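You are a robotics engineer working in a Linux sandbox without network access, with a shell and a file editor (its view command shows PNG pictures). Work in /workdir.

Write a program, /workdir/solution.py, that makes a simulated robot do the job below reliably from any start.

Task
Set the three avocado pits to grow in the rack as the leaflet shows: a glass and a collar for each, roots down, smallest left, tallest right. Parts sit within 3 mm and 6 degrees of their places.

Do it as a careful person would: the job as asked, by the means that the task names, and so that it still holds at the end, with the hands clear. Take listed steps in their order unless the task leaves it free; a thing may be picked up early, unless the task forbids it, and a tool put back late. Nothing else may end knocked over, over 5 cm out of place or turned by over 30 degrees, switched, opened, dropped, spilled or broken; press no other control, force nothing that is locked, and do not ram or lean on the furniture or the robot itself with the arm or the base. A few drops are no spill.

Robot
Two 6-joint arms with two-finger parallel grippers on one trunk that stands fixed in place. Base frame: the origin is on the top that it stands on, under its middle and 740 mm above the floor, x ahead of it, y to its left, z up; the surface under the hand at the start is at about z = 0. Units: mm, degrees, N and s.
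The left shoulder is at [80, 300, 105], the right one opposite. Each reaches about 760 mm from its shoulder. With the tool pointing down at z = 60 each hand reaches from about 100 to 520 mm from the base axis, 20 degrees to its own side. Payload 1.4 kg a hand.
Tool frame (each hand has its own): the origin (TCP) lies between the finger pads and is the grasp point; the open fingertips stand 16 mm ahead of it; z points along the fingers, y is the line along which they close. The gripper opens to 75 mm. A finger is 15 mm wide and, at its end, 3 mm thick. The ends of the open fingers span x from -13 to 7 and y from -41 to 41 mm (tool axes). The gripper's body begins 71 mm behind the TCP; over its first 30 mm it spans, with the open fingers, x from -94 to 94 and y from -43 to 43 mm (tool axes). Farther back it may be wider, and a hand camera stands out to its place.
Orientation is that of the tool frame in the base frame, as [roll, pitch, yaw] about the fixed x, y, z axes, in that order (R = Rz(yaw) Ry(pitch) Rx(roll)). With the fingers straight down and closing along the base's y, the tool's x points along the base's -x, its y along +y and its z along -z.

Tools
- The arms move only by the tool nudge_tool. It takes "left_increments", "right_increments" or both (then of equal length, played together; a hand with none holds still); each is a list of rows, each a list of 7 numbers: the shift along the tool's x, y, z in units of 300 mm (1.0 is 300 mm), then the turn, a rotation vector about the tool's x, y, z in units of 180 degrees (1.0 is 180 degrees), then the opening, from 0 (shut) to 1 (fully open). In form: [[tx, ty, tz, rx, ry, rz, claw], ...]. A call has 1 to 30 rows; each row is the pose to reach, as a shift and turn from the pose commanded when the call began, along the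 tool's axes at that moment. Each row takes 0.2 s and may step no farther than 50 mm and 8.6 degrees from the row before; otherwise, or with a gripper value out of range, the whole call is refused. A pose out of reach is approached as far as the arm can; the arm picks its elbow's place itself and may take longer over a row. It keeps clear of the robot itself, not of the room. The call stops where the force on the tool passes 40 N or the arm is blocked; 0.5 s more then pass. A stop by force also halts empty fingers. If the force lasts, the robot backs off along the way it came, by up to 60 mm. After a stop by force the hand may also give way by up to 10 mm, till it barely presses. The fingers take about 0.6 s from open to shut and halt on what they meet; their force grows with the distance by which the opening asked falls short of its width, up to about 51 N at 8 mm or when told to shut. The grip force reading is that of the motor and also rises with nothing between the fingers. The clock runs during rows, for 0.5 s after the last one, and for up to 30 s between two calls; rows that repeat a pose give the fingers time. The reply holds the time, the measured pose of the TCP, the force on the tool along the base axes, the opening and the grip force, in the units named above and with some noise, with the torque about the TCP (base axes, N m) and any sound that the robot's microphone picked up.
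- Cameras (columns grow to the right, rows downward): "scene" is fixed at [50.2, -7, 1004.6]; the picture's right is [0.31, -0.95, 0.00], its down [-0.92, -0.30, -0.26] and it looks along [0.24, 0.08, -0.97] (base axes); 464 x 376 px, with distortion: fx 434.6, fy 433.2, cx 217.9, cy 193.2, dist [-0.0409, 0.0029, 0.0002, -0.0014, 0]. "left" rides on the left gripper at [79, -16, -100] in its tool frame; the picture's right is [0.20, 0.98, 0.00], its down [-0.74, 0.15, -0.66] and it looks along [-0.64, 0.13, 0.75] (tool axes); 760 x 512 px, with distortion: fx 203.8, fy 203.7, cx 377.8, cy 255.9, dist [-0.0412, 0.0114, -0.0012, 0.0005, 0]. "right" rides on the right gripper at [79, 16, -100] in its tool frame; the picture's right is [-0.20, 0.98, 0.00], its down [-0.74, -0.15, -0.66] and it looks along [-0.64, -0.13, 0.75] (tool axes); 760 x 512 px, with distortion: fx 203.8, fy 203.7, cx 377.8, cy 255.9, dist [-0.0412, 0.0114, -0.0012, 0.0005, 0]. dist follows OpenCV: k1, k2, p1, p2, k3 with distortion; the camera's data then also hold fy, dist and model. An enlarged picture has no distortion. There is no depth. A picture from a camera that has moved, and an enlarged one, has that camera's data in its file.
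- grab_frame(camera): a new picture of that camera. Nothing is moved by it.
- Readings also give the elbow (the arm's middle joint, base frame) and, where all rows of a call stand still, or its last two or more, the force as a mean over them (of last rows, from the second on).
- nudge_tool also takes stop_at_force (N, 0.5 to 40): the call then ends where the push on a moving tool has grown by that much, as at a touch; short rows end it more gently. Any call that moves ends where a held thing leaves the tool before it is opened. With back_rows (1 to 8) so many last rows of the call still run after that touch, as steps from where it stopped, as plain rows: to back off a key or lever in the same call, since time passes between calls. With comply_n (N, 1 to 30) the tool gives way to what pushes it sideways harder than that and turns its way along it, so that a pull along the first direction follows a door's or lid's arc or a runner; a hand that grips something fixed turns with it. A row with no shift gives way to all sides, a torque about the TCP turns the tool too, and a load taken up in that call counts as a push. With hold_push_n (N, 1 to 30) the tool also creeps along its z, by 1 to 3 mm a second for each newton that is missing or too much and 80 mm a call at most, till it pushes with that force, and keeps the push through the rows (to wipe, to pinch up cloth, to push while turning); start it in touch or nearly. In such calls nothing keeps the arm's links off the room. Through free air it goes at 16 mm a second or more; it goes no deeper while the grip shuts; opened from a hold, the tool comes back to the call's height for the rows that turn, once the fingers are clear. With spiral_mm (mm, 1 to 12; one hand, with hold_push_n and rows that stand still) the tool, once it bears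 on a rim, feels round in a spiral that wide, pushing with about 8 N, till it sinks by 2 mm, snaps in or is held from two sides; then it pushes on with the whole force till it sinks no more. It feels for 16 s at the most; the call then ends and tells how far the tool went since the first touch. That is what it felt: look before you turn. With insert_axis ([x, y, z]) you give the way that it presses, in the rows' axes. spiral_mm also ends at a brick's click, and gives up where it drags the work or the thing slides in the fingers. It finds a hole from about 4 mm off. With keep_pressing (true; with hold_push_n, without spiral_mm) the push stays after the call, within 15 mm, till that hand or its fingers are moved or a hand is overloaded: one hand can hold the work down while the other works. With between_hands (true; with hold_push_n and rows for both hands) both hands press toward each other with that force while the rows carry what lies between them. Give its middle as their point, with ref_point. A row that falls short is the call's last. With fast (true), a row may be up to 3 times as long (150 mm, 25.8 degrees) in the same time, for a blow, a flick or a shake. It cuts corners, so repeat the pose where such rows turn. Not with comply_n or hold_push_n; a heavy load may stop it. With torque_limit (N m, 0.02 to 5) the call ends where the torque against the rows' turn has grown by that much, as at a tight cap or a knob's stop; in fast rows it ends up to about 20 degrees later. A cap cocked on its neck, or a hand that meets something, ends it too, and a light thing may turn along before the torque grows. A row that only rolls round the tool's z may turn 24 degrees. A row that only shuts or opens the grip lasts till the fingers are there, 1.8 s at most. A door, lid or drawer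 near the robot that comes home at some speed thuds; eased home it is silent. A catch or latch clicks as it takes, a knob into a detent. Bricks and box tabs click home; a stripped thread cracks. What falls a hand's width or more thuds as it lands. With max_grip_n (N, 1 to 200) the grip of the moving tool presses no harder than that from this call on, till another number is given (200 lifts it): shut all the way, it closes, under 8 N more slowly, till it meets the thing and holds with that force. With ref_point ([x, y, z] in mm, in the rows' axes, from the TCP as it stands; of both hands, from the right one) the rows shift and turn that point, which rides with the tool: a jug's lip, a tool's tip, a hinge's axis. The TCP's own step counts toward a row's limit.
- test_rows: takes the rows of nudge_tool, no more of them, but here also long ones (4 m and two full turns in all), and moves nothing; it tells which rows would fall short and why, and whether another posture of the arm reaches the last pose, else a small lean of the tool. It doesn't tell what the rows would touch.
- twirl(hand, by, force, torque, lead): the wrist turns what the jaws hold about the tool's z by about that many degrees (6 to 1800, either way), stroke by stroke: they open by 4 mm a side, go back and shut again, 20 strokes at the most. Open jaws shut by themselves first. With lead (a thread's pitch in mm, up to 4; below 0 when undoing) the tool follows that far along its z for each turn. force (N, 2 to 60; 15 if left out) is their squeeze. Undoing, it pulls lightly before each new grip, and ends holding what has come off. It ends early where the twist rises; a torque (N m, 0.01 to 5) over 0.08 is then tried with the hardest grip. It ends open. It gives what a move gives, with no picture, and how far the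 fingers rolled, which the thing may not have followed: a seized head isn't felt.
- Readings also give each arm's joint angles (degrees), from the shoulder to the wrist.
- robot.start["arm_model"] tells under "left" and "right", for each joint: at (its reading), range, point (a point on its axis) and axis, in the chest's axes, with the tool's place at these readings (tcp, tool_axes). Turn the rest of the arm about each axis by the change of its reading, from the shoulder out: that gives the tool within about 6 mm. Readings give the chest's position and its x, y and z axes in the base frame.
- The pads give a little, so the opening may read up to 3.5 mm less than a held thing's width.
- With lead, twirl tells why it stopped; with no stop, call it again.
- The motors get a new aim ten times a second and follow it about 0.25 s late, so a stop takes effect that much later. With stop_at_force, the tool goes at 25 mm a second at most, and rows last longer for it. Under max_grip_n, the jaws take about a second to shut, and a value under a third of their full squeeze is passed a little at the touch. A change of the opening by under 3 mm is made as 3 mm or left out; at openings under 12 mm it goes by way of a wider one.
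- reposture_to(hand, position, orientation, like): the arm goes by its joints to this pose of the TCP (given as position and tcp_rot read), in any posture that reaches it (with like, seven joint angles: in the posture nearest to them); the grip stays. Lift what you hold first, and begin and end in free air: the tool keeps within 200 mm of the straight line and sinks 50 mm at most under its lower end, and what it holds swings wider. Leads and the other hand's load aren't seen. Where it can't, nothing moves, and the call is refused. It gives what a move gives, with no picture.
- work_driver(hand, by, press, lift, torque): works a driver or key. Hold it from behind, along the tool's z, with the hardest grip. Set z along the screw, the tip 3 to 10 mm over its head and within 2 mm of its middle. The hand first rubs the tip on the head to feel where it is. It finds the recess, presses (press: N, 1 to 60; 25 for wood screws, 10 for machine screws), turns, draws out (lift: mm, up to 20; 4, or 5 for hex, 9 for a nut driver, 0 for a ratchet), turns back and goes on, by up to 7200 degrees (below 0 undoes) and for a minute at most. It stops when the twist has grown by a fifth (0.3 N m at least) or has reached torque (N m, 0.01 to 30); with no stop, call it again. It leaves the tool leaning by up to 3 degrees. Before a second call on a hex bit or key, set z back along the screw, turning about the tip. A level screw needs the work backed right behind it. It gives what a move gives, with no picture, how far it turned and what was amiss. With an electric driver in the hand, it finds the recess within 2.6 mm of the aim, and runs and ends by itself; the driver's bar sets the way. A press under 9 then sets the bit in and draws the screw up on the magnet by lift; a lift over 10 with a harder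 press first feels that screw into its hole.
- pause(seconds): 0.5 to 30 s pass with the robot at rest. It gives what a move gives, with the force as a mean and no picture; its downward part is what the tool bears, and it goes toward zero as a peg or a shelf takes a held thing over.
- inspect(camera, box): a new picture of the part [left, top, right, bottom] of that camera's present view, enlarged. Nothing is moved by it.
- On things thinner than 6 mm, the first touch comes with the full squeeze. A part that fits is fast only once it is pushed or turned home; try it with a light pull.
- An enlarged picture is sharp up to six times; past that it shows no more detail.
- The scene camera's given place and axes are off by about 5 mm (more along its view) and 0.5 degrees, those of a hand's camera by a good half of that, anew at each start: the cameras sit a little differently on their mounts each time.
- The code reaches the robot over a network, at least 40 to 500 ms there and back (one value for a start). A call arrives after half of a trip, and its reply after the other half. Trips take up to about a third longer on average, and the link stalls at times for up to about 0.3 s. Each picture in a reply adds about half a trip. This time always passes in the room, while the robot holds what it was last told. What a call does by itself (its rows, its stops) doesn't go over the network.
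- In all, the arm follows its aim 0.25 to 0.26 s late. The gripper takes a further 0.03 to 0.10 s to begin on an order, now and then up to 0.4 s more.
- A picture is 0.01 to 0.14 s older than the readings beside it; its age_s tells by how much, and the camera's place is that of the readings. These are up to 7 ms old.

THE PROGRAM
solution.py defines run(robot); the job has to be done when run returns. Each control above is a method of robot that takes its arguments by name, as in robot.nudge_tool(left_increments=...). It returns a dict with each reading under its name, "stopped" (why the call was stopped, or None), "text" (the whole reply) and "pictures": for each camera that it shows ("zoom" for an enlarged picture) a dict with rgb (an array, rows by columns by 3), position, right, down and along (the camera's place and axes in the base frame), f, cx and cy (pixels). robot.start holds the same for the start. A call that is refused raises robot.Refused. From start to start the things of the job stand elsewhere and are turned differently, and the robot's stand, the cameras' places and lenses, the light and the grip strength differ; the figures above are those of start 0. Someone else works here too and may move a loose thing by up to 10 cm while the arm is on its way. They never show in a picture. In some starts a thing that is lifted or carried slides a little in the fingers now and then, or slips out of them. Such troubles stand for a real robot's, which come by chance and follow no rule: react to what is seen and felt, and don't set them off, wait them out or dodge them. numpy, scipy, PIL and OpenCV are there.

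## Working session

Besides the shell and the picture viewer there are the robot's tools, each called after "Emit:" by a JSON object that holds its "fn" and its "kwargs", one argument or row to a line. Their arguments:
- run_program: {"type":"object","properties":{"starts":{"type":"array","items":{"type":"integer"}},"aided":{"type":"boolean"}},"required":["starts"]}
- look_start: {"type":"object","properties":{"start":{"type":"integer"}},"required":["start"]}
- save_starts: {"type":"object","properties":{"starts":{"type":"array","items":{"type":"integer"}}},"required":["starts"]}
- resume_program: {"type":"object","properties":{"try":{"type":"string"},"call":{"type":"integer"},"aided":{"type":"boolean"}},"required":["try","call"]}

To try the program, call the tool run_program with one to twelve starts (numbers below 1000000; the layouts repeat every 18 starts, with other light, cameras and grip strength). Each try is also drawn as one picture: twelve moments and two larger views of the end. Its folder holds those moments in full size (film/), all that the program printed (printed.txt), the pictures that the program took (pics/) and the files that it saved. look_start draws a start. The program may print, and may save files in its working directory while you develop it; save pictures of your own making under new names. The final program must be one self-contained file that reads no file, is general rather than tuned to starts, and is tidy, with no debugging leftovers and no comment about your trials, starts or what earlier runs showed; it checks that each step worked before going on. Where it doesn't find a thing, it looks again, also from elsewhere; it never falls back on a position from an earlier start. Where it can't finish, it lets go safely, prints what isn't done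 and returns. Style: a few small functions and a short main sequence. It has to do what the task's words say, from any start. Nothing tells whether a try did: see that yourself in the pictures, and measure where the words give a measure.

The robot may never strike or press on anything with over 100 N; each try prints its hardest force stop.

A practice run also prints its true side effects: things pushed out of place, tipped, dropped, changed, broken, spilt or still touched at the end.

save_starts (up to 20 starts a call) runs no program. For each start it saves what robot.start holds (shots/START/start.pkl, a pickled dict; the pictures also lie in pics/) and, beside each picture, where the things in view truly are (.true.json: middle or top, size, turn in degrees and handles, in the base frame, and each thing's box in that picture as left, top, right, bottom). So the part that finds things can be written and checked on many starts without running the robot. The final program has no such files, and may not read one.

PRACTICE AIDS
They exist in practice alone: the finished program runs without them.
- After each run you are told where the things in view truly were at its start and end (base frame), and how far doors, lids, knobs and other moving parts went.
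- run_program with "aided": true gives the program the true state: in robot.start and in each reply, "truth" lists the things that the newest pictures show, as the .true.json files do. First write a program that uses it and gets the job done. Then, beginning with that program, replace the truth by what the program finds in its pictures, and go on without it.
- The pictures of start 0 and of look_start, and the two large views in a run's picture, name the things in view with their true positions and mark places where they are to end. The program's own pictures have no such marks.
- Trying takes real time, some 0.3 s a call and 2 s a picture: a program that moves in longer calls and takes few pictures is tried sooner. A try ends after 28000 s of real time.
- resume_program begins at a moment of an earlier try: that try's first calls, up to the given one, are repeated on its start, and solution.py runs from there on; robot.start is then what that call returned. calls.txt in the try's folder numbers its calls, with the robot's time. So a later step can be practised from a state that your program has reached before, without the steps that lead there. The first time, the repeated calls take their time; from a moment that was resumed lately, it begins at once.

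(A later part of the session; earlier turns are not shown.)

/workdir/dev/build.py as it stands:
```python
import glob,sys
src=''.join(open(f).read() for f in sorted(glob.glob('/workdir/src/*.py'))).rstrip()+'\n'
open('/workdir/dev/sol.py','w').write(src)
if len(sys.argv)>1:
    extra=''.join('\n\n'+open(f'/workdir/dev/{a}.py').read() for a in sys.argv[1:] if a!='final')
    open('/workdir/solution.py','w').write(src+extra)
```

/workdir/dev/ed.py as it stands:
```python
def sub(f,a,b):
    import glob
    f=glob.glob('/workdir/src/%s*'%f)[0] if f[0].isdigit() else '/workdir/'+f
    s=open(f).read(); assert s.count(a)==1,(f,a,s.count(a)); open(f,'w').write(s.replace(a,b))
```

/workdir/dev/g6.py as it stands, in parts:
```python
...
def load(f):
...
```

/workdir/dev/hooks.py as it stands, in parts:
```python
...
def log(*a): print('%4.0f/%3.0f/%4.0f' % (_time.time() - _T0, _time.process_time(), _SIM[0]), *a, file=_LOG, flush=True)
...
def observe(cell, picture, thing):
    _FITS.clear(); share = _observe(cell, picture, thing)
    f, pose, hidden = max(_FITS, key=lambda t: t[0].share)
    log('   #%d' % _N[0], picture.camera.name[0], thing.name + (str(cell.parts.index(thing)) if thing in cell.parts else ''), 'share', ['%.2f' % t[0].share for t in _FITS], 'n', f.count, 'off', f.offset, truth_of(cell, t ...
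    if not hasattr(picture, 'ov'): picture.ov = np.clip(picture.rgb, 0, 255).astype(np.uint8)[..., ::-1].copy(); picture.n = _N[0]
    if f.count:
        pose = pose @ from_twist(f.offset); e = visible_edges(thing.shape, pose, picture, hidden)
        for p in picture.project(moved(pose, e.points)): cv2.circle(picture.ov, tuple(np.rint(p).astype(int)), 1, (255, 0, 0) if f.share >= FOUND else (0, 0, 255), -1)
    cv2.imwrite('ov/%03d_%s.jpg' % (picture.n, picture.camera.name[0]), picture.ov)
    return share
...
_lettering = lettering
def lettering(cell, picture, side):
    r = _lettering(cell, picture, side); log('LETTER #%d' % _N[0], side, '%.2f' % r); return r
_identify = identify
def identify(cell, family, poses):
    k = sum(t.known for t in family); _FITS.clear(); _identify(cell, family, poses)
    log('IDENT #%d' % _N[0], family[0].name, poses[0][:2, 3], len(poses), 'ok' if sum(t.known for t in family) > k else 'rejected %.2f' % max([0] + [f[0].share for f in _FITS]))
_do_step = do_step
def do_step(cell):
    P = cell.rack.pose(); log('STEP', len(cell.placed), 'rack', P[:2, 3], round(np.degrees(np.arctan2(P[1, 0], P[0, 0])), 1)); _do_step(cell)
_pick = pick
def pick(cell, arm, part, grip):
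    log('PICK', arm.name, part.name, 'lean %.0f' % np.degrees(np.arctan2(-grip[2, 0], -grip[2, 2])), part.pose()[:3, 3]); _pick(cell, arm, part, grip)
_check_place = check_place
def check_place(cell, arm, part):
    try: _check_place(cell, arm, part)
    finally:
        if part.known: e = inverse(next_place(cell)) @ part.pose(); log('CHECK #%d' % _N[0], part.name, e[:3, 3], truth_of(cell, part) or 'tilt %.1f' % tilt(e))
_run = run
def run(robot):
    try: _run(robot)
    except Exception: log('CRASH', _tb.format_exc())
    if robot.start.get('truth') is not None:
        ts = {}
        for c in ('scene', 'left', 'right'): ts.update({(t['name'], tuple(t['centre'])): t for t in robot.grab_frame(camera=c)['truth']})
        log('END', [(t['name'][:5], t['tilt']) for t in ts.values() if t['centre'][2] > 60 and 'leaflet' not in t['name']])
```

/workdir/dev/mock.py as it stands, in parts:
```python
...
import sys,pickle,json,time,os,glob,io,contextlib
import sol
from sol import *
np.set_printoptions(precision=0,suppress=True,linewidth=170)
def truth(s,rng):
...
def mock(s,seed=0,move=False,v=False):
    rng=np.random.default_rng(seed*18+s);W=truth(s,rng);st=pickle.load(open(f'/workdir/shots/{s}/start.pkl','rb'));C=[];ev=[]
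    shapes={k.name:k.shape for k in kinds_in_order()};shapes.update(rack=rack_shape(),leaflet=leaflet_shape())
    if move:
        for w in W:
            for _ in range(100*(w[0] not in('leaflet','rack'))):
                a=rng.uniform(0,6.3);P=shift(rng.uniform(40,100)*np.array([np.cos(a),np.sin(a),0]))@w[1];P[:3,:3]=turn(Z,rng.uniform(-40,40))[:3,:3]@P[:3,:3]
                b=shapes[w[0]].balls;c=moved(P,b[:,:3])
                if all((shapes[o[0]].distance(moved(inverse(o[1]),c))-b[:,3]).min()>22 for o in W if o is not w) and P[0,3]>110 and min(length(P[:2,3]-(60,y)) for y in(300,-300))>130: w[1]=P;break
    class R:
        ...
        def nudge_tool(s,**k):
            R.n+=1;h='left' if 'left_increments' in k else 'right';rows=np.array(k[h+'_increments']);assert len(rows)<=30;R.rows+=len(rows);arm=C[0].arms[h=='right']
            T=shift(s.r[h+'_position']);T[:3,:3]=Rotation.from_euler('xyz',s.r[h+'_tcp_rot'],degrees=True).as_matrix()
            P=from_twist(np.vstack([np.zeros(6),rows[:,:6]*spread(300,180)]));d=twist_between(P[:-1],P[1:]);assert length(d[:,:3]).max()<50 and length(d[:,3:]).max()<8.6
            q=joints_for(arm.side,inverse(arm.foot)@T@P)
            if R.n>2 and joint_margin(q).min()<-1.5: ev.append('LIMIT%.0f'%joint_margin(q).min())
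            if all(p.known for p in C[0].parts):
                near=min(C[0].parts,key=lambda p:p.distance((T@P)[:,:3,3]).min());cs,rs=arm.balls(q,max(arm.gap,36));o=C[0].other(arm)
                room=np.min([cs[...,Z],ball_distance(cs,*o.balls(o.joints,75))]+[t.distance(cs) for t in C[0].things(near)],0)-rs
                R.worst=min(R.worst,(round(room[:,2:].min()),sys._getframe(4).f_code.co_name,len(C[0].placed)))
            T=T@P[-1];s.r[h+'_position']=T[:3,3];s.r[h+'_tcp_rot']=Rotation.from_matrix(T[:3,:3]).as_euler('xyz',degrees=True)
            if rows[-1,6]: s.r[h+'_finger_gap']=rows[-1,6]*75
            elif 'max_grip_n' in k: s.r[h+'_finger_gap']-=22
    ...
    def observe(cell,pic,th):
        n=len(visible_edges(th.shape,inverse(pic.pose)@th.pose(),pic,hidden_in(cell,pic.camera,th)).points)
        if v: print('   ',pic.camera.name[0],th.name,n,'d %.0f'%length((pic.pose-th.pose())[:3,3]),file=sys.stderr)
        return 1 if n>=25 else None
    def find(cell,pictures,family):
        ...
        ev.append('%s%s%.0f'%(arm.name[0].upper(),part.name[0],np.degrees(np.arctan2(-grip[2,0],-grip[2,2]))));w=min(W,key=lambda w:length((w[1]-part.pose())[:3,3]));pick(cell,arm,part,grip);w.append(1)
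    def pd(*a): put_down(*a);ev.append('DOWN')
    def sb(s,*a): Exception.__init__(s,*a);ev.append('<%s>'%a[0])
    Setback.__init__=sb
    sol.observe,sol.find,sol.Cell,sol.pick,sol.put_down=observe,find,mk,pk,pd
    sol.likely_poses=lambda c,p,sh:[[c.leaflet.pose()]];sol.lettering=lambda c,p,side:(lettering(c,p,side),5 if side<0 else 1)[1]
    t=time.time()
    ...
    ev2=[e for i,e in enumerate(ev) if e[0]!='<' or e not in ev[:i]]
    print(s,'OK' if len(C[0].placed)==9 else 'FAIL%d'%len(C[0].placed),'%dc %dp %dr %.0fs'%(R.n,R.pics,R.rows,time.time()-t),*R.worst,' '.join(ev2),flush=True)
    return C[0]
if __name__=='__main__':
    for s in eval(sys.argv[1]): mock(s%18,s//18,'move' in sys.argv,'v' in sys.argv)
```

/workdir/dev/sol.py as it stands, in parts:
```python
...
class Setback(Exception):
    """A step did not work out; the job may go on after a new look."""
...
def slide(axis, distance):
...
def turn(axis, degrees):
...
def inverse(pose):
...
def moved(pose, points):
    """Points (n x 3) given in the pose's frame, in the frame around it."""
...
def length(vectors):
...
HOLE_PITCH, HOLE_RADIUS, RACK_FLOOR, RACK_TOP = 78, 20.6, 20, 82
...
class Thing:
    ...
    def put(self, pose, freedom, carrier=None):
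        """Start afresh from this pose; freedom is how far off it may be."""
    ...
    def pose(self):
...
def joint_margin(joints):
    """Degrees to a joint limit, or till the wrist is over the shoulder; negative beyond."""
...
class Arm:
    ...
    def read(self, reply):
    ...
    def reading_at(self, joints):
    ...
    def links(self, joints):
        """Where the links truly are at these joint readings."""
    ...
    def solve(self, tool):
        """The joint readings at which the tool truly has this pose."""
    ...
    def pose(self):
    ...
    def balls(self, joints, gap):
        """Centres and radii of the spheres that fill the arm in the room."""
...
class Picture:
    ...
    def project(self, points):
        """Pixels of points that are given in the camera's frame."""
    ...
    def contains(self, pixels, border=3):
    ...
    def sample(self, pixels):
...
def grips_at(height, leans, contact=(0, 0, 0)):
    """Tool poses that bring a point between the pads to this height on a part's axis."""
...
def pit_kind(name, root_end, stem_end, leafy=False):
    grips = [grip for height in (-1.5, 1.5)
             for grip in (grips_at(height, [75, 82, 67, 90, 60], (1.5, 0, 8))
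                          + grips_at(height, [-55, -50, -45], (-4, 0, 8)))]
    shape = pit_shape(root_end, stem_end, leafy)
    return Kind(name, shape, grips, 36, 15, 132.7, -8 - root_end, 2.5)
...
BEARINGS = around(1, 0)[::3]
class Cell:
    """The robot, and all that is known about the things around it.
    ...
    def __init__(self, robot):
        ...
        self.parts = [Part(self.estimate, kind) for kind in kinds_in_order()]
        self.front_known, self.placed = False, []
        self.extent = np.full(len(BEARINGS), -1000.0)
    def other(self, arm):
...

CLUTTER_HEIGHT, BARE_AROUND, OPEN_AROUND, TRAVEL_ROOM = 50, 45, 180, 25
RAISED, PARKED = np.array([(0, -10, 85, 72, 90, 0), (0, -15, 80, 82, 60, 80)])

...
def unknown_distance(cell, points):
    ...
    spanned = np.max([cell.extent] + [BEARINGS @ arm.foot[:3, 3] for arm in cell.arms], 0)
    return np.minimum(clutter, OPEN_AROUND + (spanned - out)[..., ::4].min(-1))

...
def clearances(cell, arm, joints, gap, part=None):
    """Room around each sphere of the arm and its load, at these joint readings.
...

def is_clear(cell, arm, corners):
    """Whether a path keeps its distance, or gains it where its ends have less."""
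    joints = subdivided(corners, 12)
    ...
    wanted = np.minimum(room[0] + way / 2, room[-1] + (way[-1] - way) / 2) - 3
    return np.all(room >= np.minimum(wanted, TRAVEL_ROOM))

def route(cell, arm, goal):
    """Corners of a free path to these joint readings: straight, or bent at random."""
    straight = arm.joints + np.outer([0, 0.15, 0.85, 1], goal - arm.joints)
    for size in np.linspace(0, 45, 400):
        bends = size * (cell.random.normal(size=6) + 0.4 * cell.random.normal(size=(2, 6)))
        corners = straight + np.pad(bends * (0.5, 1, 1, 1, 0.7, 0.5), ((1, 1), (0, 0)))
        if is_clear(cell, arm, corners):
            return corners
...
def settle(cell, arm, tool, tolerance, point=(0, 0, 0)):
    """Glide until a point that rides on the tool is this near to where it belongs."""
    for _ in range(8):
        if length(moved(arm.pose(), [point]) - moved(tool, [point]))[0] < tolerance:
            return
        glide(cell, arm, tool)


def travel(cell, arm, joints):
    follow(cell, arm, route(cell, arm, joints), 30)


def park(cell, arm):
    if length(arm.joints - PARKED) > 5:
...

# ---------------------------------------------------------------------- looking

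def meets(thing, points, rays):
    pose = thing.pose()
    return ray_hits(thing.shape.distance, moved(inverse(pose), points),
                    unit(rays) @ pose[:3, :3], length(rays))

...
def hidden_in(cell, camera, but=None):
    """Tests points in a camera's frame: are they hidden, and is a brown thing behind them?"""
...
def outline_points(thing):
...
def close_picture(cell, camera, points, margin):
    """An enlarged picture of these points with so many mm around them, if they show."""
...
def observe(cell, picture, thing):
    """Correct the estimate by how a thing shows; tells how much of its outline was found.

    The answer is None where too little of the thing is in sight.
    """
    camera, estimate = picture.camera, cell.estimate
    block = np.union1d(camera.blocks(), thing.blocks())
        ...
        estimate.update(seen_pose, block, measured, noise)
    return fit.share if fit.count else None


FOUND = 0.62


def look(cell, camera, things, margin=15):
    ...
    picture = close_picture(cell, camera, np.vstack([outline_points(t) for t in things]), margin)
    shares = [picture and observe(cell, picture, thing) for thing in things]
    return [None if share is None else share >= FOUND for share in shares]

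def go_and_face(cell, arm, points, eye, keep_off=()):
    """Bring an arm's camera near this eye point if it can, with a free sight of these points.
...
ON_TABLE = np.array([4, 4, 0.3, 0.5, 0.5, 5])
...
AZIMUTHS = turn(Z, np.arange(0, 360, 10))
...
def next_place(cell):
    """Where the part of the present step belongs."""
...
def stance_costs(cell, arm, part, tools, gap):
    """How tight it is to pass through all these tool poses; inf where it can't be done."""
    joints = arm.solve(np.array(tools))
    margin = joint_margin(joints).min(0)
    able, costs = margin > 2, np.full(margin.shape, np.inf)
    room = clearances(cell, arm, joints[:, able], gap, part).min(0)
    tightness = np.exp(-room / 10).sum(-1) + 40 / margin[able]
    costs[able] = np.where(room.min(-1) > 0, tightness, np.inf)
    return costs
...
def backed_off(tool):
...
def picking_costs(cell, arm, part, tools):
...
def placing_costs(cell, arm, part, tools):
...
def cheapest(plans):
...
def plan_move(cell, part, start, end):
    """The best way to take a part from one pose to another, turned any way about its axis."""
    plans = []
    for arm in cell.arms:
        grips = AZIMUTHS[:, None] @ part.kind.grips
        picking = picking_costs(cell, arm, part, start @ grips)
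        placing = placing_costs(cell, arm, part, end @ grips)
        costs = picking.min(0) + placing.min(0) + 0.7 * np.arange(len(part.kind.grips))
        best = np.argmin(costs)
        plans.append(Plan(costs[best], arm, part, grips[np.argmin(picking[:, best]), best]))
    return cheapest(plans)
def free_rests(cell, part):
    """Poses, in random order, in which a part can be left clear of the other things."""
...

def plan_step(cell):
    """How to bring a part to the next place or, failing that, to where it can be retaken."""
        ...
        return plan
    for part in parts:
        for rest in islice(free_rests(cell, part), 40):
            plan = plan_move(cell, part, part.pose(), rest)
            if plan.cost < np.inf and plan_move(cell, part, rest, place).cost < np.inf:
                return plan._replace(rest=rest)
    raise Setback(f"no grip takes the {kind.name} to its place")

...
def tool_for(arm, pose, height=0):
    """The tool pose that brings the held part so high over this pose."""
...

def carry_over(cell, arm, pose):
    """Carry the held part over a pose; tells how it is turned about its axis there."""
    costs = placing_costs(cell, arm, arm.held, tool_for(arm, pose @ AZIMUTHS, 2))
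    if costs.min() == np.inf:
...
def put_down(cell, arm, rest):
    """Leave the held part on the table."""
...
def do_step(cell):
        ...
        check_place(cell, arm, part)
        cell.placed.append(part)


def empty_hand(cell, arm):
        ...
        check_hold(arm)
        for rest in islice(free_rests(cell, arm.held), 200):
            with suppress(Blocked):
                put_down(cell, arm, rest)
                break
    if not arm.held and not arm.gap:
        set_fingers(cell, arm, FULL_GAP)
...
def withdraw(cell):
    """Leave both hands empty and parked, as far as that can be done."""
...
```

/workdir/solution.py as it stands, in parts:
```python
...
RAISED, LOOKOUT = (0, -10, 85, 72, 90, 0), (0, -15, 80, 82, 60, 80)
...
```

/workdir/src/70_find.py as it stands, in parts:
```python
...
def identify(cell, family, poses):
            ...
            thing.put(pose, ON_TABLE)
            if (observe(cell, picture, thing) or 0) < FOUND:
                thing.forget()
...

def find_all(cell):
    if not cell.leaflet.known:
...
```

```bash
cd /workdir/dev && python3 - <<'E'
from ed import sub
sub('50','''    grips = [grip for height in (-1.5, 1.5)
             for grip in (grips_at(height, [75, 82, 67, 90, 60], (1.5, 0, 8))
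                          + grips_at(height, [-55, -50, -45], (-4, 0, 8)))]
''','''    grips = grips_at(-1.5, [75, 82, 67, 90, 60, -90, -75], (1.5, 0, 8))
''')
sub('80','''    """How tight it is to pass through all these tool poses; inf where it can't be done."""
    joints = arm.solve(np.array(tools))
    margin = joint_margin(joints).min(0)
    able, costs = margin > 2, np.full(margin.shape, np.inf)''','''    """How tight it is to pass through all these tool poses; inf where it can't be done.

    Till the part is in the fingers, something is kept in reserve.
    """
    joints = arm.solve(np.array(tools))
    margin, reserve = joint_margin(joints).min(0), 0 if arm.held else 3
    able, costs = margin > 1 + 2 * reserve, np.full(margin.shape, np.inf)''')
sub('80','room.min(-1) > 0','room.min(-1) > reserve - 3')
sub('50','def is_clear(cell, arm, corners):\n    """Whether a path keeps its distance','def is_clear(cell, arm, corners, distance):\n    """Whether a path keeps this distance')
sub('50','np.minimum(wanted, TRAVEL_ROOM)','np.minimum(wanted, distance)')
sub('50',', OPEN_AROUND, TRAVEL_ROOM = 50, 45, 180, 25',', OPEN_AROUND = 50, 45, 180')
sub('50','for size in np.linspace(0, 45, 400):','for distance, size in product((25, 12), np.linspace(0, 40, 300)):')
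sub('50','if is_clear(cell, arm, corners):','if is_clear(cell, arm, corners, distance):')
sub('dev/mock.py','max(arm.gap,36)','max(arm.gap,arm.felt_gap)')
sub('dev/mock.py','import sol\n','import sol,warnings;warnings.simplefilter("ignore",UserWarning)\n')
sub('dev/mock.py',"    def pd(*a)","    def ps(cell): p=plan_step(cell);ev.append('%.0f:'%p.cost);return p\n    sol.plan_step=ps\n    def pd(*a)")
sub('dev/mock.py',"' '.join(ev2)","' '.join(ev2).replace(': ',':')")
E
cat > mm.sh <<'E'
cd /workdir/dev; python3 build.py; export OMP_NUM_THREADS=1 OPENBLAS_NUM_THREADS=1
python3 mock.py "list($1)[::2]" $2 > /tmp/m1 2>&1 & python3 mock.py "list($1)[1::2]" $2 > /tmp/m2 2>&1; wait; sort -n /tmp/m1 /tmp/m2
E
bash mm.sh 'range(18)'
```

```text
0 OK 162c 160p 1395r 19s -1 let_go 8 7:Lg40 8:Lg40 8:Lg40 16:Lc24 17:Lc24 18:Lc24 28:Rs75 22:Rb-90 DOWN 26:Rb82 20:Rl-75 DOWN 21:Ll82
1 OK 162c 165p 1397r 20s -4 let_go 7 7:Rg40 8:Rg40 9:Lg40 16:Rc24 18:Rc24 19:Rc40 22:Rs75 22:Rb90 DOWN 20:Lb75 19:Rl-75 DOWN 23:Ll90
2 OK 152c 151p 1318r 19s 1 let_go 6 8:Lg40 8:Lg40 8:Lg40 16:Rc24 16:Lc24 18:Lc24 23:Rs75 20:Rb-90 DOWN 20:Rb75 24:Rl90
3 OK 161c 163p 1362r 19s 0 let_go 8 8:Lg40 8:Rg40 9:Rg30 17:Rc24 17:Rc24 19:Lc40 25:Rs82 17:Rb-75 DOWN 21:Rb75 21:Rl-90 DOWN 21:Ll82
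4 OK 142c 149p 1189r 20s 2 let_go 6 7:Lg40 8:Lg40 8:Lg40 16:Lc24 17:Lc24 17:Rc24 27:Rs82 26:Rb82 25:Rl90
5 OK 181c 173p 1637r 32s -4 let_go 8 7:Rg40 8:Rg40 14:Lg60 <no free path for the left arm> <the glass can't be placed as it is held> DOWN 11:Rg30 15:Rc24 17:Rc24 20:Rc24 22:Rs75 20:Rb90 DOWN 22:Rb67 22:Rl-90 DOWN 28:Ll82
6 OK 151c 155p 1274r 19s 1 let_go 7 7:Rg40 7:Lg40 8:Lg40 18:Rc40 17:Lc24 17:Lc24 23:Rs90 20:Rb-75 DOWN 21:Rb75 26:Rl82
7 OK 176c 170p 1523r 23s 0 let_go 8 <a side of the rack isn't to be seen> 8:Rg40 8:Rg40 12:Rg40 16:Rc24 17:Rc24 18:Rc24 24:Rs90 DOWN 25:Rs75 20:Rb82 DOWN 23:Rb67 18:Rl90 DOWN 26:Rl60
8 OK 144c 147p 1251r 15s 2 let_go 6 7:Lg40 8:Lg40 8:Lg40 16:Lc24 16:Lc24 18:Lc16 23:Rs82 26:Rb82 27:Rl82
9 OK 153c 156p 1326r 18s 1 let_go 6 7:Lg40 8:Lg40 8:Lg40 16:Lc24 17:Rc24 19:Lc24 20:Rs75 16:Rb-75 DOWN 25:Lb82 23:Rl82
10 OK 149c 155p 1264r 17s 1 let_go 7 8:Lg40 9:Lg40 8:Lg40 16:Lc24 17:Lc24 20:Lc24 26:Rs90 17:Rb-75 DOWN 22:Rb67 22:Rl82
11 OK 163c 160p 1312r 16s 1 let_go 6 8:Lg40 8:Lg40 8:Lg40 16:Lc24 19:Lc16 22:Lc16 19:Rs-90 DOWN 20:Rs75 19:Rb-90 DOWN 23:Rb82 23:Rl82
12 OK 165c 163p 1416r 18s 1 let_go 6 8:Lg40 7:Lg40 8:Lg40 17:Lc24 17:Lc24 17:Lc16 15:Rs-75 DOWN 21:Ls75 24:Rb82 17:Rl-75 DOWN 21:Rl75
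13 OK 140c 148p 1215r 17s 2 let_go 6 8:Lg40 8:Lg40 8:Lg40 16:Lc24 18:Lc24 18:Rc40 25:Rs82 26:Rb82 23:Rl82
14 OK 151c 155p 1336r 19s 2 let_go 8 8:Lg40 8:Lg40 8:Lg40 17:Lc24 17:Rc24 17:Lc24 25:Rs90 18:Rb-90 DOWN 26:Lb90 24:Rl82
15 OK 141c 149p 1178r 21s 1 let_go 6 8:Rg40 8:Lg40 8:Lg40 16:Rc24 18:Lc24 19:Rc24 22:Rs75 29:Rb82 25:Rl82
16 OK 164c 161p 1379r 21s -1 let_go 8 8:Lg40 9:Lg30 8:Lg40 16:Lc24 17:Lc24 19:Lc24 24:Rs82 17:Rb-75 DOWN 29:Rb60 19:Rl-75 DOWN 18:Ll75
17 FAIL7 108c 114p 966r 32s 1 let_go 6 8:Lg40 8:Lg40 9:Lg40 17:Lc24 17:Rc24 17:Rc24 20:Rs75 <no grip takes the budding pit to its place>
```

```bash
cd /workdir/dev && cat > d1.py <<'E'
from mock import *
np.set_printoptions(precision=0,suppress=True,linewidth=220)
c=mock(17);p=c.parts[7];print(p.pose()[:3,2]*100,p.pose()[:3,3])
for arm in c.arms:
    g=AZIMUTHS[:,None]@p.kind.grips
    print(picking_costs(c,arm,p,p.pose()@g).min(0),placing_costs(c,arm,p,next_place(c)@g).min(0))
    t=p.pose()@g;i=np.argmin(t[:,0,2,2])
    for k in (0,3,5,6):
        q=arm.solve(np.array([t[i,k],t[i,k]@slide(Z,-65)]));r=clearances(c,arm,q,58,p);print(k,q[0],joint_margin(q),r.min(1),r.argmin(1),r.shape)
E
python3 d1.py
```

```text
17 FAIL7 108c 114p 966r 33s 1 let_go 6 8:Lg40 8:Lg40 9:Lg40 17:Lc24 17:Rc24 17:Rc24 20:Rs75 <no grip takes the budding pit to its place>
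[-40. -92.   0.] [ 154. -226.   18.]
[inf inf inf inf inf inf inf] [12. 13. 12. 15. 11. inf inf]/workdir/dev/sol.py:170: RuntimeWarning: invalid value encountered in cast
  cell = np.rint((near - low) * fine).astype(int)
Traceback (most recent call last):
  File "/workdir/dev/d1.py", line 9, in <module>
    q=arm.solve(np.array([t[i,k],t[i,k]@slide(Z,-65)]));r=clearances(c,arm,q,58,p);print(k,q[0],joint_margin(q),r.min(1),r.argmin(1),r.shape)
                                                          ~~~~~~~~~~^^^^^^^^^^^^^^
  File "/workdir/dev/sol.py", line 814, in clearances
    room = np.minimum(room_around(cell, centres, part or arm.held), apart - 15)
                      ~~~~~~~~~~~^^^^^^^^^^^^^^^^^^^^^^^^^^^^^^^^^
  File "/workdir/dev/sol.py", line 798, in room_around
    + [thing.distance(points) for thing in cell.things(but)], 0)
       ~~~~~~~~~~~~~~^^^^^^^^
  File "/workdir/dev/sol.py", line 374, in distance
    return self.shape.distance(moved(inverse(self.pose()), points))
           ~~~~~~~~~~~~~~~~~~~^^^^^^^^^^^^^^^^^^^^^^^^^^^^^^^^^^^^^
  File "/workdir/dev/sol.py", line 171, in distance
    return table[cell[..., 1], cell[..., 0]] + length(place - near)
           ~~~~~^^^^^^^^^^^^^^^^^^^^^^^^^^^^
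IndexError: index -9223372036854775808 is out of bounds for axis 0 with size 841
```

```bash
cd /workdir/dev && sed -i 's/;r=clearances(c,arm,q,58,p)/;r=clearances(c,arm,np.nan_to_num(q),58,p)/' d1.py && python3 d1.py | tail -11
```

```text
[-40. -92.   0.] [ 154. -226.   18.]
[inf inf inf inf inf inf inf] [12. 13. 12. 15. 11. inf inf]
0 [nan nan nan nan nan nan] [-99. -99.] [42. 42.] [11 11] (2, 83)
3 [nan nan nan nan nan nan] [-99. -99.] [42. 42.] [11 11] (2, 83)
5 [nan nan nan nan nan nan] [-99. -99.] [42. 42.] [11 11] (2, 83)
6 [nan nan nan nan nan nan] [-99. -99.] [42. 42.] [11 11] (2, 83)
[inf inf inf inf inf inf inf] [12. 13. 11. 16. 11. inf inf]
0 [ -6. -56. 161.  71.  76. 109.] [3. 1.] [-67. -50.] [4 4] (2, 83)
3 [ 24. -45. 155.  71.  90. 138.] [-20. -20.] [-36. -24.] [69  4] (2, 83)
5 [  46.  113.  104. -217.   90. -160.] [-129. -122.] [-265. -330.] [10 10] (2, 83)
6 [  38.  120.  109. -216.   83. -153.] [-128. -122.] [-268. -331.] [10 10] (2, 83)
```

```bash
cd /workdir/dev && python3 - <<'E'
from ed import sub
sub('50','''    return np.minimum(clutter, OPEN_AROUND + (spanned - out)[..., ::4].min(-1))''','''    ahead_and_aside = [0, 4, 12]
    return np.minimum(clutter, OPEN_AROUND + (spanned - out)[..., ahead_and_aside].min(-1))''')
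sub('dev/d1.py','        q=arm','        i=np.argmin(t[:,k,2,2]);q=arm')
E
python3 build.py; python3 mock.py '[17]'; cat > d2.py <<'E'
from mock import *
np.set_printoptions(precision=0,suppress=True,linewidth=220)
def rt(cell,arm,goal):
    try: return route(cell,arm,goal)
    except Blocked:
        q=np.linspace(arm.joints,goal,12);r=clearances(cell,arm,q,arm.felt_gap);print(q[0],q[-1],cell.other(arm).joints,joint_margin(q),r.min(1),r.argmin(1),arm.links(q)[-1][[0,-1],:3,3],sep='\n');raise
sol.route=rt
mock(5)
E
python3 d2.py
```

```text
17 FAIL7 108c 114p 947r 32s 1 let_go 6 8:Lg40 8:Lg40 9:Lg40 17:Lc24 17:Rc24 17:Rc24 20:Rs75 <no grip takes the budding pit to its place>
5 OK 177c 173p 1582r 31s 1 let_go 6 7:Rg40 8:Rg40 14:Lg60 <no free path for the left arm> DOWN 9:Rg30 15:Rc24 17:Rc24 19:Rc24 22:Rs75 19:Rb90 DOWN 22:Rb75 19:Rl-90 DOWN 27:Ll82
```

```bash
cd /workdir/dev && python3 d1.py | tail -5;  grep -n "^def route\|^def travel\|route(" sol.py; cat > d2.py <<'E'
from mock import *
np.set_printoptions(precision=0,suppress=True,linewidth=220)
def rt(cell,arm,goal):
    try: return route(cell,arm,goal)
    except Blocked:
        q=np.linspace(arm.joints,goal,12);r=clearances(cell,arm,q,arm.felt_gap);print(q[0],q[-1],cell.other(arm).joints,joint_margin(q),r.min(1),r.argmin(1),arm.links(q)[-1][[0,-1],:3,3],sep='\n',file=sys.stderr);raise
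sol.route=rt
mock(5)
E
python3 d2.py
```

```text
[inf inf inf inf inf inf inf] [12. 13. 11. 16. 11. inf inf]
0 [ -6. -56. 161.  71.  76. 109.] [3. 1.] [-39. -44.] [55 55] (2, 83)
3 [ 24. -45. 155.  71.  90. 138.] [-20. -20.] [-36. -18.] [69 55] (2, 83)
5 [ 46. -21. 145.  56.  90. -20.] [27. 15.] [-19.   5.] [82 82] (2, 83)
6 [ 38. -39. 152.  54.  83. -27.] [20. 17.] [-31.  -0.] [82 82] (2, 83)
837:def route(cell, arm, goal):
894:def travel(cell, arm, joints):
895:    follow(cell, arm, route(cell, arm, joints), 30)
5 OK 177c 173p 1582r 31s 1 let_go 6 7:Rg40 8:Rg40 14:Lg60 <no free path for the left arm> DOWN 9:Rg30 15:Rc24 17:Rc24 19:Rc24 22:Rs75 19:Rb90 DOWN 22:Rb75 19:Rl-90 DOWN 27:Ll82[ 30.   7. 110.  10. 124.  23.]
[ 79.  31.  67.  26. 117.  17.]
[  0. -15.  80.  82.  60.  80.]
[48. 49. 49. 50. 51. 51. 52. 53. 49. 45. 41. 37.]
[ 45.  49.  56.  68.  84.  57.  34.  21.   5. -24. -11.   8.]
[83 84 85 85 88 12 12 12 69 81 72 72]
[[ 488.  143.  143.]
 [ 228. -251.  195.]]
```

```bash
cd /workdir/dev && python3 - <<'E'
from ed import sub
sub('50','[75, 82, 67, 90, 60, -90, -75]','[75, 82, 67, 90, 60, -90, -75, 105, -105, -120]')
sub('50','(0, -15, 80, 82, 60, 80)','(0, -32, 85, 80, 60, 80)')
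sub('dev/mock.py',"' '.join(ev2).replace(': ',':')","__import__('re').sub(r'\\d+: .[gc]\\d+ (?=\\d)','',' '.join(ev2)).replace(': ',':')")
E
bash mm.sh '[17,5,7,1]'; bash mm.sh 'range(18,54)' move
```

```text
1 OK 162c 165p 1367r 19s -1 let_go 8 21:Rs75 21:Rb90 DOWN 26:Rb67 22:Rl105 DOWN 20:Ll75
5 FAIL8 139c 141p 1193r 74s -1 let_go 7 22:Rs75 21:Rb105 DOWN 21:Lb82 <no grip takes the leafy pit to its place>
7 OK 177c 172p 1528r 24s 1 let_go 6 <a side of the rack isn't to be seen> 24:Rs90 DOWN 22:Rs75 18:Rb90 DOWN 22:Rb75 19:Rl90 DOWN 23:Rl67
17 OK 154c 155p 1290r 28s 1 let_go 6 20:Rs75 25:Rb-105 <no free path for the right arm> <the budding pit can't be placed as it is held> DOWN 26:Rb82 26:Rl82
0 OK 151c 154p 1249r 17s -1 let_go 6 18:Rs-75 DOWN 25:Ls67 22:Rb75 24:Rl82
0 OK 160c 164p 1328r 21s 2 let_go 6 18:Rs-75 DOWN 22:Ls82 19:Lb105 DOWN 23:Lb90 24:Rl82
1 OK 160c 165p 1312r 18s 1 let_go 6 27:Rs75 19:Rb105 DOWN 24:Rb75 17:Rl105 DOWN 21:Ll82
1 OK 163c 163p 1404r 23s 1 let_go 7 27:Rs82 20:Rb82 DOWN 22:Rb67 18:Rl-75 DOWN 21:Ll82
2 OK 153c 155p 1337r 17s 2 let_go 8 25:Rs90 16:Rb-75 DOWN 24:Lb90 25:Rl82
2 OK 163c 160p 1454r 22s 2 let_go 6 18:Ls105 DOWN 21:Ls82 29:Rb82 19:Rl-75 DOWN 23:Rl82
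3 OK 161c 164p 1296r 18s -5 let_go 7 29:Rs90 22:Rb-75 DOWN 22:Lb75 16:Rl90 DOWN 31:Rl60
3 OK 161c 164p 1379r 20s 0 let_go 8 26:Rs67 18:Rb90 DOWN 22:Rb75 18:Rl90 DOWN 28:Rl60
4 OK 141c 150p 1126r 17s 1 let_go 6 21:Rs75 26:Rb82 26:Rl90
4 OK 142c 148p 1114r 15s 1 let_go 6 21:Rs75 25:Rb82 25:Rl90
5 FAIL8 135c 141p 1163r 75s 1 let_go 7 26:Rs82 18:Rb90 DOWN 19:Lb75 <no grip takes the leafy pit to its place>
5 FAIL8 148c 149p 1359r 74s 0 let_go 7 16:Rs105 DOWN 19:Ls75 17:Rb105 DOWN 28:Lb60 <no grip takes the leafy pit to its place>
6 OK 150c 156p 1251r 23s 3 let_go 6 25:Rs90 21:Lb105 DOWN 23:Lb90 27:Rl90
6 OK 154c 157p 1286r 18s 1 let_go 6 22:Rs75 28:Rb82 19:Rl105 DOWN 21:Ll82
7 OK 181c 175p 1636r 27s 0 let_go 8 <a side of the rack isn't to be seen> 27:Rs82 19:Rb105 DOWN 27:Lb90 <no free path for the left arm> <the budding pit can't be placed as it is held> DOWN 21:Rb75 18:Rl-90 DOWN 26:Rl60
7 OK 194c 182p 1751r 32s 1 let_go 6 <a side of the rack isn't to be seen> 22:Rs75 18:Rb90 DOWN 21:Rb75 21:Rl-75 DOWN 31:Ll105 <no free path for the left arm> DOWN 30:Ll105 DOWN 26:Rl75
8 OK 153c 156p 1263r 19s -1 let_go 7 19:Rs75 19:Rb-75 DOWN 21:Lb75 25:Rl82
8 OK 155c 154p 1271r 16s 1 let_go 6 19:Rs-90 DOWN 20:Rs75 27:Rb82 26:Rl82
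9 OK 142c 150p 1198r 19s 2 let_go 7 26:Rs90 24:Rb82 27:Rl90
9 OK 151c 156p 1285r 20s 1 let_go 6 20:Rs75 26:Rb82 17:Rl-75 DOWN 24:Ll82
10 OK 164c 163p 1321r 20s 1 let_go 7 27:Rs90 21:Rb-90 DOWN 20:Rb75 18:Rl-75 DOWN 22:Rl82
10 OK 174c 173p 1438r 19s -1 let_go 8 16:Rs-75 DOWN 19:Rs75 19:Lb105 DOWN 21:Rb82 21:Ll105 DOWN 21:Ll75
11 OK 153c 154p 1234r 17s 1 let_go 6 15:Rs-75 DOWN 21:Rs75 26:Rb82 23:Rl82
11 OK 154c 151p 1293r 17s 1 let_go 8 26:Rs90 27:Rb82 17:Rl-75 DOWN 20:Rl75
12 FAIL7 132c 131p 1065r 43s -4 let_go 7 18:Rs-75 DOWN 23:Ls90 20:Rb-90 DOWN 21:Rb75 <no free path for the right arm> 21:Rb75 21:Rb75 21:Rb75 21:Rb75 21:Rb75 21:Rb75 21:Rb75
12 OK 140c 149p 1117r 20s 1 pick 6 27:Ls90 25:Rb82 24:Rl82
13 OK 141c 148p 1162r 18s 2 let_go 6 22:Rs82 26:Rb90 23:Rl90
13 OK 143c 148p 1200r 17s 2 let_go 6 25:Rs82 27:Rb90 23:Rl82
14 OK 153c 154p 1226r 18s 1 let_go 8 26:Rs90 27:Rb82 18:Rl-75 DOWN 20:Rl75
14 OK 174c 170p 1394r 23s 0 let_go 8 24:Rs-105 <no free path for the right arm> <the split pit can't be placed as it is held> DOWN <a pose is out of the right arm's reach> 15:Rs-75 DOWN 22:Rs82 22:Rb75 20:Rl-90 DOWN 24:Rl82
15 OK 142c 149p 1124r 17s 1 let_go 6 23:Rs75 28:Rb82 25:Rl82
15 OK 143c 150p 1168r 18s 1 let_go 6 22:Rs75 29:Rb90 24:Rl82
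16 OK 143c 147p 1173r 16s 1 let_go 7 31:Rs90 24:Rb75 27:Rl90
16 OK 144c 147p 1197r 17s 1 let_go 7 26:Rs82 27:Rb67 27:Rl90
17 OK 158c 157p 1389r 22s 1 let_go 7 <a side of the rack isn't to be seen> 24:Rs82 21:Rb-90 DOWN 20:Rb75 27:Rl82
17 OK 174c 167p 1489r 23s 1 let_go 8 25:Rs-105 DOWN 24:Rs90 21:Rb-75 DOWN 25:Rb82 19:Rl-75 DOWN 21:Rl75
```

```bash
cd /workdir/dev && sed -i 's/^mock(5)/import sys;s=int(sys.argv[1]);mock(s%18,s\/\/18,s>17)/' d2.py && for s in 17 30 48 25; do python3 d2.py $s 2>&1 | head -8; done
```

```text
[ 50.  -9. 127.  77.  94. -15.]
[ 80.  38.  64.  59. 107. -85.]
[ -0. -32.  85.  80.  60.  80.]
[11. 13. 14. 16. 17. 19. 21. 22. 24. 25. 27. 29.]
[ 14.  23.  23.  14.   4.  -7.  -9.  -9. -22.  -6.  -6.   1.]
[82 69 54 55 14 38 84 38 84 11 11 11]
[[ 156. -221.   85.]
 [ 237.  179.  110.]]
12 OK 140c 149p 1117r 20s 1 pick 6 27:Ls90 25:Rb82 24:Rl82
[58. 32. 78. 43. 75. 62.]
[  80.   41.   62.   64.  103. -101.]
[ -0. -32.  85.  80.  60.  80.]
[45. 43. 41. 39. 37. 35. 34. 32. 30. 28. 26. 17.]
[ 14.  10.  10.  12.   8.  -4. -12. -13.  -7.  -0.   6.  14.]
[61 61 61 61 11 11 11 11 11 11 11 11]
[[251. 160.  86.]
 [229. 180.  87.]]
[35. 14. 97. 68. 90. 95.]
[ 81.  46.  64. -20. 154.  -0.]
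[  0. -32.  85.  80.  60.  80.]
[20. 28. 36. 44. 52. 52. 47. 41. 36. 30. 24. 18.]
[ 44.  55.  55.  52.  53.  32.   2.   4. -12. -22. -14.   1.]
[36 83 83 85 85 85 85 85 11 11 12 12]
[[ 314.   72.   86.]
 [ 304. -277.  218.]]
```

```bash
cd /workdir/dev && python3 - <<'E'
from ed import sub
sub('50','''    grips = grips_at(-1.5, [75, 82, 67, 90, 60, -90, -75, 105, -105, -120], (1.5, 0, 8))
''','''    grips = (grips_at(-1.5, [75, 82, 67, 90, 60, -90, -75, 105, -105, -120], (1.5, 0, 8))
             + grips_at(-1.5, [-55, -50, -45], (-4, 0, 8)))
''')
sub('50','''part or arm.held), apart - 15)''','''part or arm.held), apart - (40 if part else 15))''')
sub('50','''self.front_known, self.placed = False, []''','''self.front_known, self.placed, self.setbacks = False, [], 0''')
sub('80','''40 / margin[able]
''','''40 / margin[able] + (joints[0, able, 0] / 45) ** 2
''')
sub('80','''        best = np.argmin(costs)
        plans''','''        costs += cell.random.uniform(0, 2 * cell.setbacks, len(costs))
        best = np.argmin(costs)
        plans''')
sub('80','''turned any way about its axis."""
    plans''','''turned any way about its axis.

    After setbacks, chance has a say, so that other ways get tried.
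    """
    plans''')
sub('80','''    for part in parts:
        for rest in islice(free_rests(cell, part), 40):
            plan = plan_move(cell, part, part.pose(), rest)
            if plan.cost < np.inf and plan_move(cell, part, rest, place).cost < np.inf:
                return plan._replace(rest=rest)
    raise Setback(f"no grip takes the {kind.name} to its place")''','''    plan = cheapest([plan] + [plan_relay(cell, part, rest)
                              for part in parts for rest in islice(free_rests(cell, part), 30)])
    if plan.cost == np.inf:
        raise Setback(f"no grip takes the {kind.name} to its place")
    return plan''')
sub('80','''def plan_step(cell):''','''def plan_relay(cell, part, rest):
    there = plan_move(cell, part, part.pose(), rest)
    onward = plan_move(cell, part, rest, next_place(cell))
    return there._replace(cost=there.cost + onward.cost, rest=rest)


def plan_step(cell):''')
sub('80','''        for rest in islice(free_rests(cell, arm.held), 200):
            with suppress(Blocked):
                put_down(cell, arm, rest)
                break
''','''        rests = [arm.held.taken_from, *islice(free_rests(cell, arm.held), 60)]
        put_down(cell, arm, min(rests, key=lambda rest: held_costs(cell, arm, rest).min()))
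'''.replace('[arm.held.taken_from, *islice(free_rests(cell, arm.held), 60)]','islice(free_rests(cell, arm.held), 60)'))
sub('80','''def carry_over(''','''def held_costs(cell, arm, pose):
    """How tight it is to bring the held part to this pose, for each turn about its axis."""
    return placing_costs(cell, arm, arm.held, tool_for(arm, pose @ AZIMUTHS, 2))


def carry_over(''')
sub('80','costs = placing_costs(cell, arm, arm.held, tool_for(arm, pose @ AZIMUTHS, 2))','costs = held_costs(cell, arm, pose)')
sub('80','''        cell.placed.append(part)
''','''        cell.placed.append(part)
        cell.setbacks = 0
''')
sub('80','''    for _ in range(8):
        try:
            find_all(cell)
            while len(cell.placed) < len(cell.parts):
                do_step(cell)
            break
        except Setback as setback:
            print(f"Setback: {setback}.")
        finally:
            withdraw(cell)
''','''    for _ in range(50):
        try:
            find_all(cell)
            do_step(cell)
        except Setback as setback:
            print(f"Setback: {setback}.")
            cell.setbacks += 1
            withdraw(cell)
        if len(cell.placed) == len(cell.parts) or cell.setbacks > 6:
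            break
    withdraw(cell)
''')
s=open('../src/70_find.py').read()
a=s.index('def lettering');b=s.index('def find_all')
s=s[:a]+'''def lettering(cell, picture, side):
    """Above zero if the rack's base is much more streaked under the holes than between them."""
    x, z = np.meshgrid(np.arange(-126, 126, 0.5), np.arange(7, 15))
    points = moved(cell.rack.pose(), np.stack([x, np.full(x.shape, 45 * side), z], -1))
    seen = moved(inverse(picture.camera.pose()), points)
    strip = np.log(picture.sample(picture.project(seen)).sum(-1) + 1)
    streaks = np.mean((ndimage.gaussian_filter(strip, 1)
                       - ndimage.gaussian_filter(strip, (1, 6))) ** 2, 0)
    covered, _ = hidden_in(cell, picture.camera)(seen[4])
    shown = picture.contains(picture.project(seen[4])) & ~covered
    off_hole = np.abs((x[0] + HOLE_PITCH / 2) % HOLE_PITCH - HOLE_PITCH / 2)
    under, between = shown & (off_hole < 22), shown & (off_hole > 33)
    if under.sum() < 80 or between.sum() < 25:
        return 0
    return np.log(np.median(streaks[under]) / np.median(streaks[between])) - 0.9


def read_side(cell, side):
    """Look at one long side of the rack; tells how much it looks lettered."""
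    strip = moved(cell.rack.pose(), [(x, 47 * side, 11) for x in range(-120, 121, 20)])
    eye = moved(cell.rack.pose(), [(0, 220 * side, 200)])[0] + cell.random.normal(0, 20, 3)
    arm = min(cell.arms, key=lambda arm: length(arm.reading_at(RAISED)[:3, 3] - eye))
    go_and_face(cell, arm, strip, eye)
    picture = close_picture(cell, arm.camera, outline_points(cell.rack), 25)
    return lettering(cell, picture, side) if observe(cell, picture, cell.rack) else 0


def find_front(cell):
    """Left and right are as seen from the labelled side; turn the rack's frame to suit."""
    evidence = 0
    for _ in range(3):
        evidence += read_side(cell, 1) - read_side(cell, -1)
        if abs(evidence) > 1:
            cell.rack.local = cell.rack.local @ turn(Z, 180 * (evidence > 0))
            cell.front_known = True
            return
    raise Setback("the rack's labels aren't to be seen")


'''+s[b:]
s=s.replace("if (observe(cell, picture, thing) or 0) < FOUND:","if not observe(cell, picture, thing):")
open('../src/70_find.py','w').write(s)
sub('60','''tells how much of its outline was found.

    The answer is None where too little of the thing is in sight.
    """
''','''tells whether its outline was found.

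    The answer is None where too little of the thing is in sight.
    """
    if not picture:
        return None
''')
sub('60','''    return fit.share if fit.count else None


FOUND = 0.62
''','''    return bool(fit.share >= FOUND) if fit.count else None
''')
sub('60','''    shares = [picture and observe(cell, picture, thing) for thing in things]
    return [None if share is None else share >= FOUND for share in shares]''','''    return [observe(cell, picture, thing) for thing in things]''')
sub('60','''- looking

''','''- looking

FOUND = 0.62


''')
sub('dev/hooks.py','''    _FITS.clear(); share''','''    if not picture: return None
    _FITS.clear(); share''')
sub('dev/mock.py','(lettering(c,p,side),5 if side<0 else 1)[1]','bool(lettering(c,p,side))*(2 if side<0 else -.8)')
sub('dev/mock.py','''        n=len(vis''','''        if not pic: return None
        n=len(vis''')
sub('dev/mock.py','return 1 if n>=25','return True if n>=25')
E
bash mm.sh 'range(18)'
```

```text
0 OK 164c 161p 1310r 30s 0 let_go 7 26:Rs75 49:Rb-90 DOWN 28:Rb60 42:Rl-75 DOWN 25:Rl67
1 OK 162c 163p 1384r 30s 1 let_go 6 22:Rs75 41:Rb90 DOWN 22:Rb67 43:Rl-75 DOWN 24:Ll82
2 OK 154c 155p 1254r 27s 1 let_go 6 24:Rs75 43:Rb-90 DOWN 22:Rb75 26:Rl90
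3 OK 163c 164p 1334r 32s 0 let_go 8 25:Rs82 41:Rb90 DOWN 23:Rb75 44:Rl90 DOWN 24:Ll82
4 OK 142c 148p 1124r 15s 2 let_go 6 27:Rs82 27:Rb82 25:Rl90
5 FAIL8 140c 141p 1262r 63s 1 let_go 6 24:Rs75 43:Rb105 DOWN 23:Lb75 <no grip takes the leafy pit to its place>
6 OK 152c 156p 1284r 18s 1 let_go 7 23:Rs90 39:Rb-75 DOWN 20:Rb75 26:Rl82
7 OK 178c 170p 1516r 35s 0 let_go 8 47:Rs90 DOWN 22:Rs75 41:Rb90 DOWN 22:Rb75 43:Rl90 DOWN 23:Rl67
8 OK 144c 148p 1168r 15s 2 let_go 6 23:Rs82 26:Rb82 27:Rl82
9 OK 152c 157p 1219r 24s 1 let_go 6 21:Rs75 39:Rb-75 DOWN 22:Rb75 24:Rl82
10 OK 151c 156p 1230r 24s 1 let_go 7 27:Rs90 40:Rb-75 DOWN 20:Rb75 24:Rl82
11 OK 165c 161p 1310r 28s 1 let_go 6 37:Rs-75 DOWN 20:Rs75 40:Rb-75 DOWN 20:Rb75 25:Rl82
12 OK 164c 163p 1357r 31s 1 let_go 6 36:Rs-75 DOWN 19:Rs75 25:Rb82 44:Rl-75 DOWN 26:Ll75
13 OK 150c 155p 1164r 26s 2 let_go 6 40:Lc8 DOWN 25:Rs82 27:Rb90 23:Rl82
14 OK 151c 154p 1261r 24s 1 let_go 7 28:Rs90 43:Rb-90 DOWN 23:Rb75 24:Rl82
15 OK 142c 148p 1215r 15s 1 let_go 6 22:Rs75 29:Rb82 25:Rl82
16 OK 165c 163p 1395r 30s 1 let_go 7 24:Rs82 43:Rb-75 DOWN 22:Lb75 39:Rl-75 DOWN 22:Rl75
17 OK 152c 155p 1245r 25s 1 let_go 6 22:Rs75 49:Rb-105 DOWN 22:Rb75 26:Rl82
```

```bash
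cd /workdir/dev && cat > d1.py <<'E'
from mock import *
np.set_printoptions(precision=0,suppress=True,linewidth=220)
def setup(s,step):
    class R: start=pickle.load(open(f'/workdir/shots/{s}/start.pkl','rb'))
    c=Cell(R);W=truth(s,np.random.default_rng(s))
    for t in [c.rack,c.leaflet]+c.parts:
        w=[w for w in W if w[0]==t.name and len(w)==2][0];w.append(1);t.put(w[1],ON_TABLE)
        if t is not c.leaflet: c.extent=np.maximum(c.extent,(outline_points(t)@BEARINGS.T).max(0))
    for p in c.parts[:step]: p.put(next_place(c),ON_TABLE,c.rack);c.placed.append(p)
    return c
if __name__=='__main__':
  c=setup(5,8);p=c.parts[8];print(next_place(c)[:3,3])
  for arm in c.arms:
    for g in p.kind.grips:
        t=next_place(c)@AZIMUTHS@g;q=arm.solve(np.array([slide(Z,3.5)@t,slide(Z,104)@t,backed_off(t)]));m=joint_margin(q);r=clearances(c,arm,np.nan_to_num(q),50,p)
        i=np.argmax(np.minimum(m.min(0)-7,r.min((0,2))))
        if m[:,i].min()>-10: print(arm.name,round(np.degrees(np.arctan2(-g[2,0],-g[2,2]))),q[0,i],m[:,i],r[:,i].min(1),r[:,i].argmin(1))
E
python3 d1.py
```

```text
[ 231. -253.  133.]
left 75 [ 88.  42.  69.  16. 155.  35.] [17. 11. 13.] [-26. -35. -23.] [82 60 12]
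left 82 [ 89.  41.  80.  -7. 159.  22.] [13. 13.  8.] [-20. -27. -26.] [82 60  6]
left 67 [ 85.  37.  73.  18. 140.  31.] [32. 13. 28.] [ -5. -47.  -4.] [82 72  7]
left 90 [ 55.  50.  76. -36.   7.   0.] [-1. -1. -6.] [-19. -18.  -8.] [56 55 34]
left 60 [71. 27. 87.  7. 84. -3.] [49. 32. 49.] [-42. -54. -11.] [12 73 12]
left 105 [ 79.  38. 118. -82. 111.  -6.] [ 6. 26. -2.] [ 3. -9. -3.] [25 60 82]
```

```bash
cd /workdir/dev && python3 - <<'E'
import pickle,numpy as np
print([np.round(pickle.load(open(f'/workdir/shots/{s}/start.pkl','rb'))['pictures']['scene']['position']).astype(int).tolist() for s in range(18)])
from ed import sub
sub('50','RAISED, PARKED = np.array([(0, -10, 85, 72, 90, 0), (0, -32, 85, 80, 60, 80)])','PARKED = np.array([0, -35, 62, 78, 90, 0])')
sub('70','ON_TABLE = np','RAISED, LOOKOUT = np.array([(0, -10, 85, 72, 90, 0), (0, -15, 80, 82, 60, 80)])\nON_TABLE = np')
sub('70','PARKED + (lean','LOOKOUT + (lean')
E
python3 build.py; python3 d1.py; python3 - <<'E'
from d1 import *
c=setup(5,8);cs,r=c.arms[1].balls(PARKED,75);print((cs-r[:,None])[13:].min(0),(cs+r[:,None]).max(0))
E
cd ..; rm -f view/a.png; python3 dev/tile.py view/a.png 4 464 shots/{1,5,9,14,7,11,12,16}/pics/000_scene.png
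```

```text
[[50, -7, 1005], [-291, 512, 630], [19, -146, 1080], [-80, 430, 939], [-272, 961, 1415], [-353, 477, 648], [-20, -129, 1009], [49, -103, 1136], [-231, -55, 1334], [-333, 884, 1515], [101, -9, 1056], [-141, -335, 876], [-233, -122, 1360], [-203, -394, 835], [-279, 802, 1037], [-179, -507, 807], [-101, -392, 905], [-178, 393, 866]]
[ 231. -253.  133.]
left 75 [ 60.  35.  83.  -1.  35. -23.] [27. 27. 22.] [ 2. 68. 20.] [13 47 22]
left 82 [ 61.  31.  99. -29.  43.  -9.] [35. 35. 30.] [ 3. 65. 26.] [13 47 16]
left 67 [ 61.  37.  72.  19.  39. -31.] [31. 12. 27.] [ 2. 64. 24.] [13 81 16]
left 90 [ 60.  34. 105. -49.  42.   0.] [34. 34. 28.] [ 4. 60. 22.] [13 47 16]
left 60 [ 64.  35.  72.  22.  53. -26.] [42.  9. 42.] [ 1. 47. 34.] [13 12 16]
left 105 [ 79.  38. 118. -82. 111.  -6.] [ 6. 26. -2.] [ 3. 43. -3.] [25 82 82]
[ -19. -359.  391.] [ 224. -240.  659.]
```

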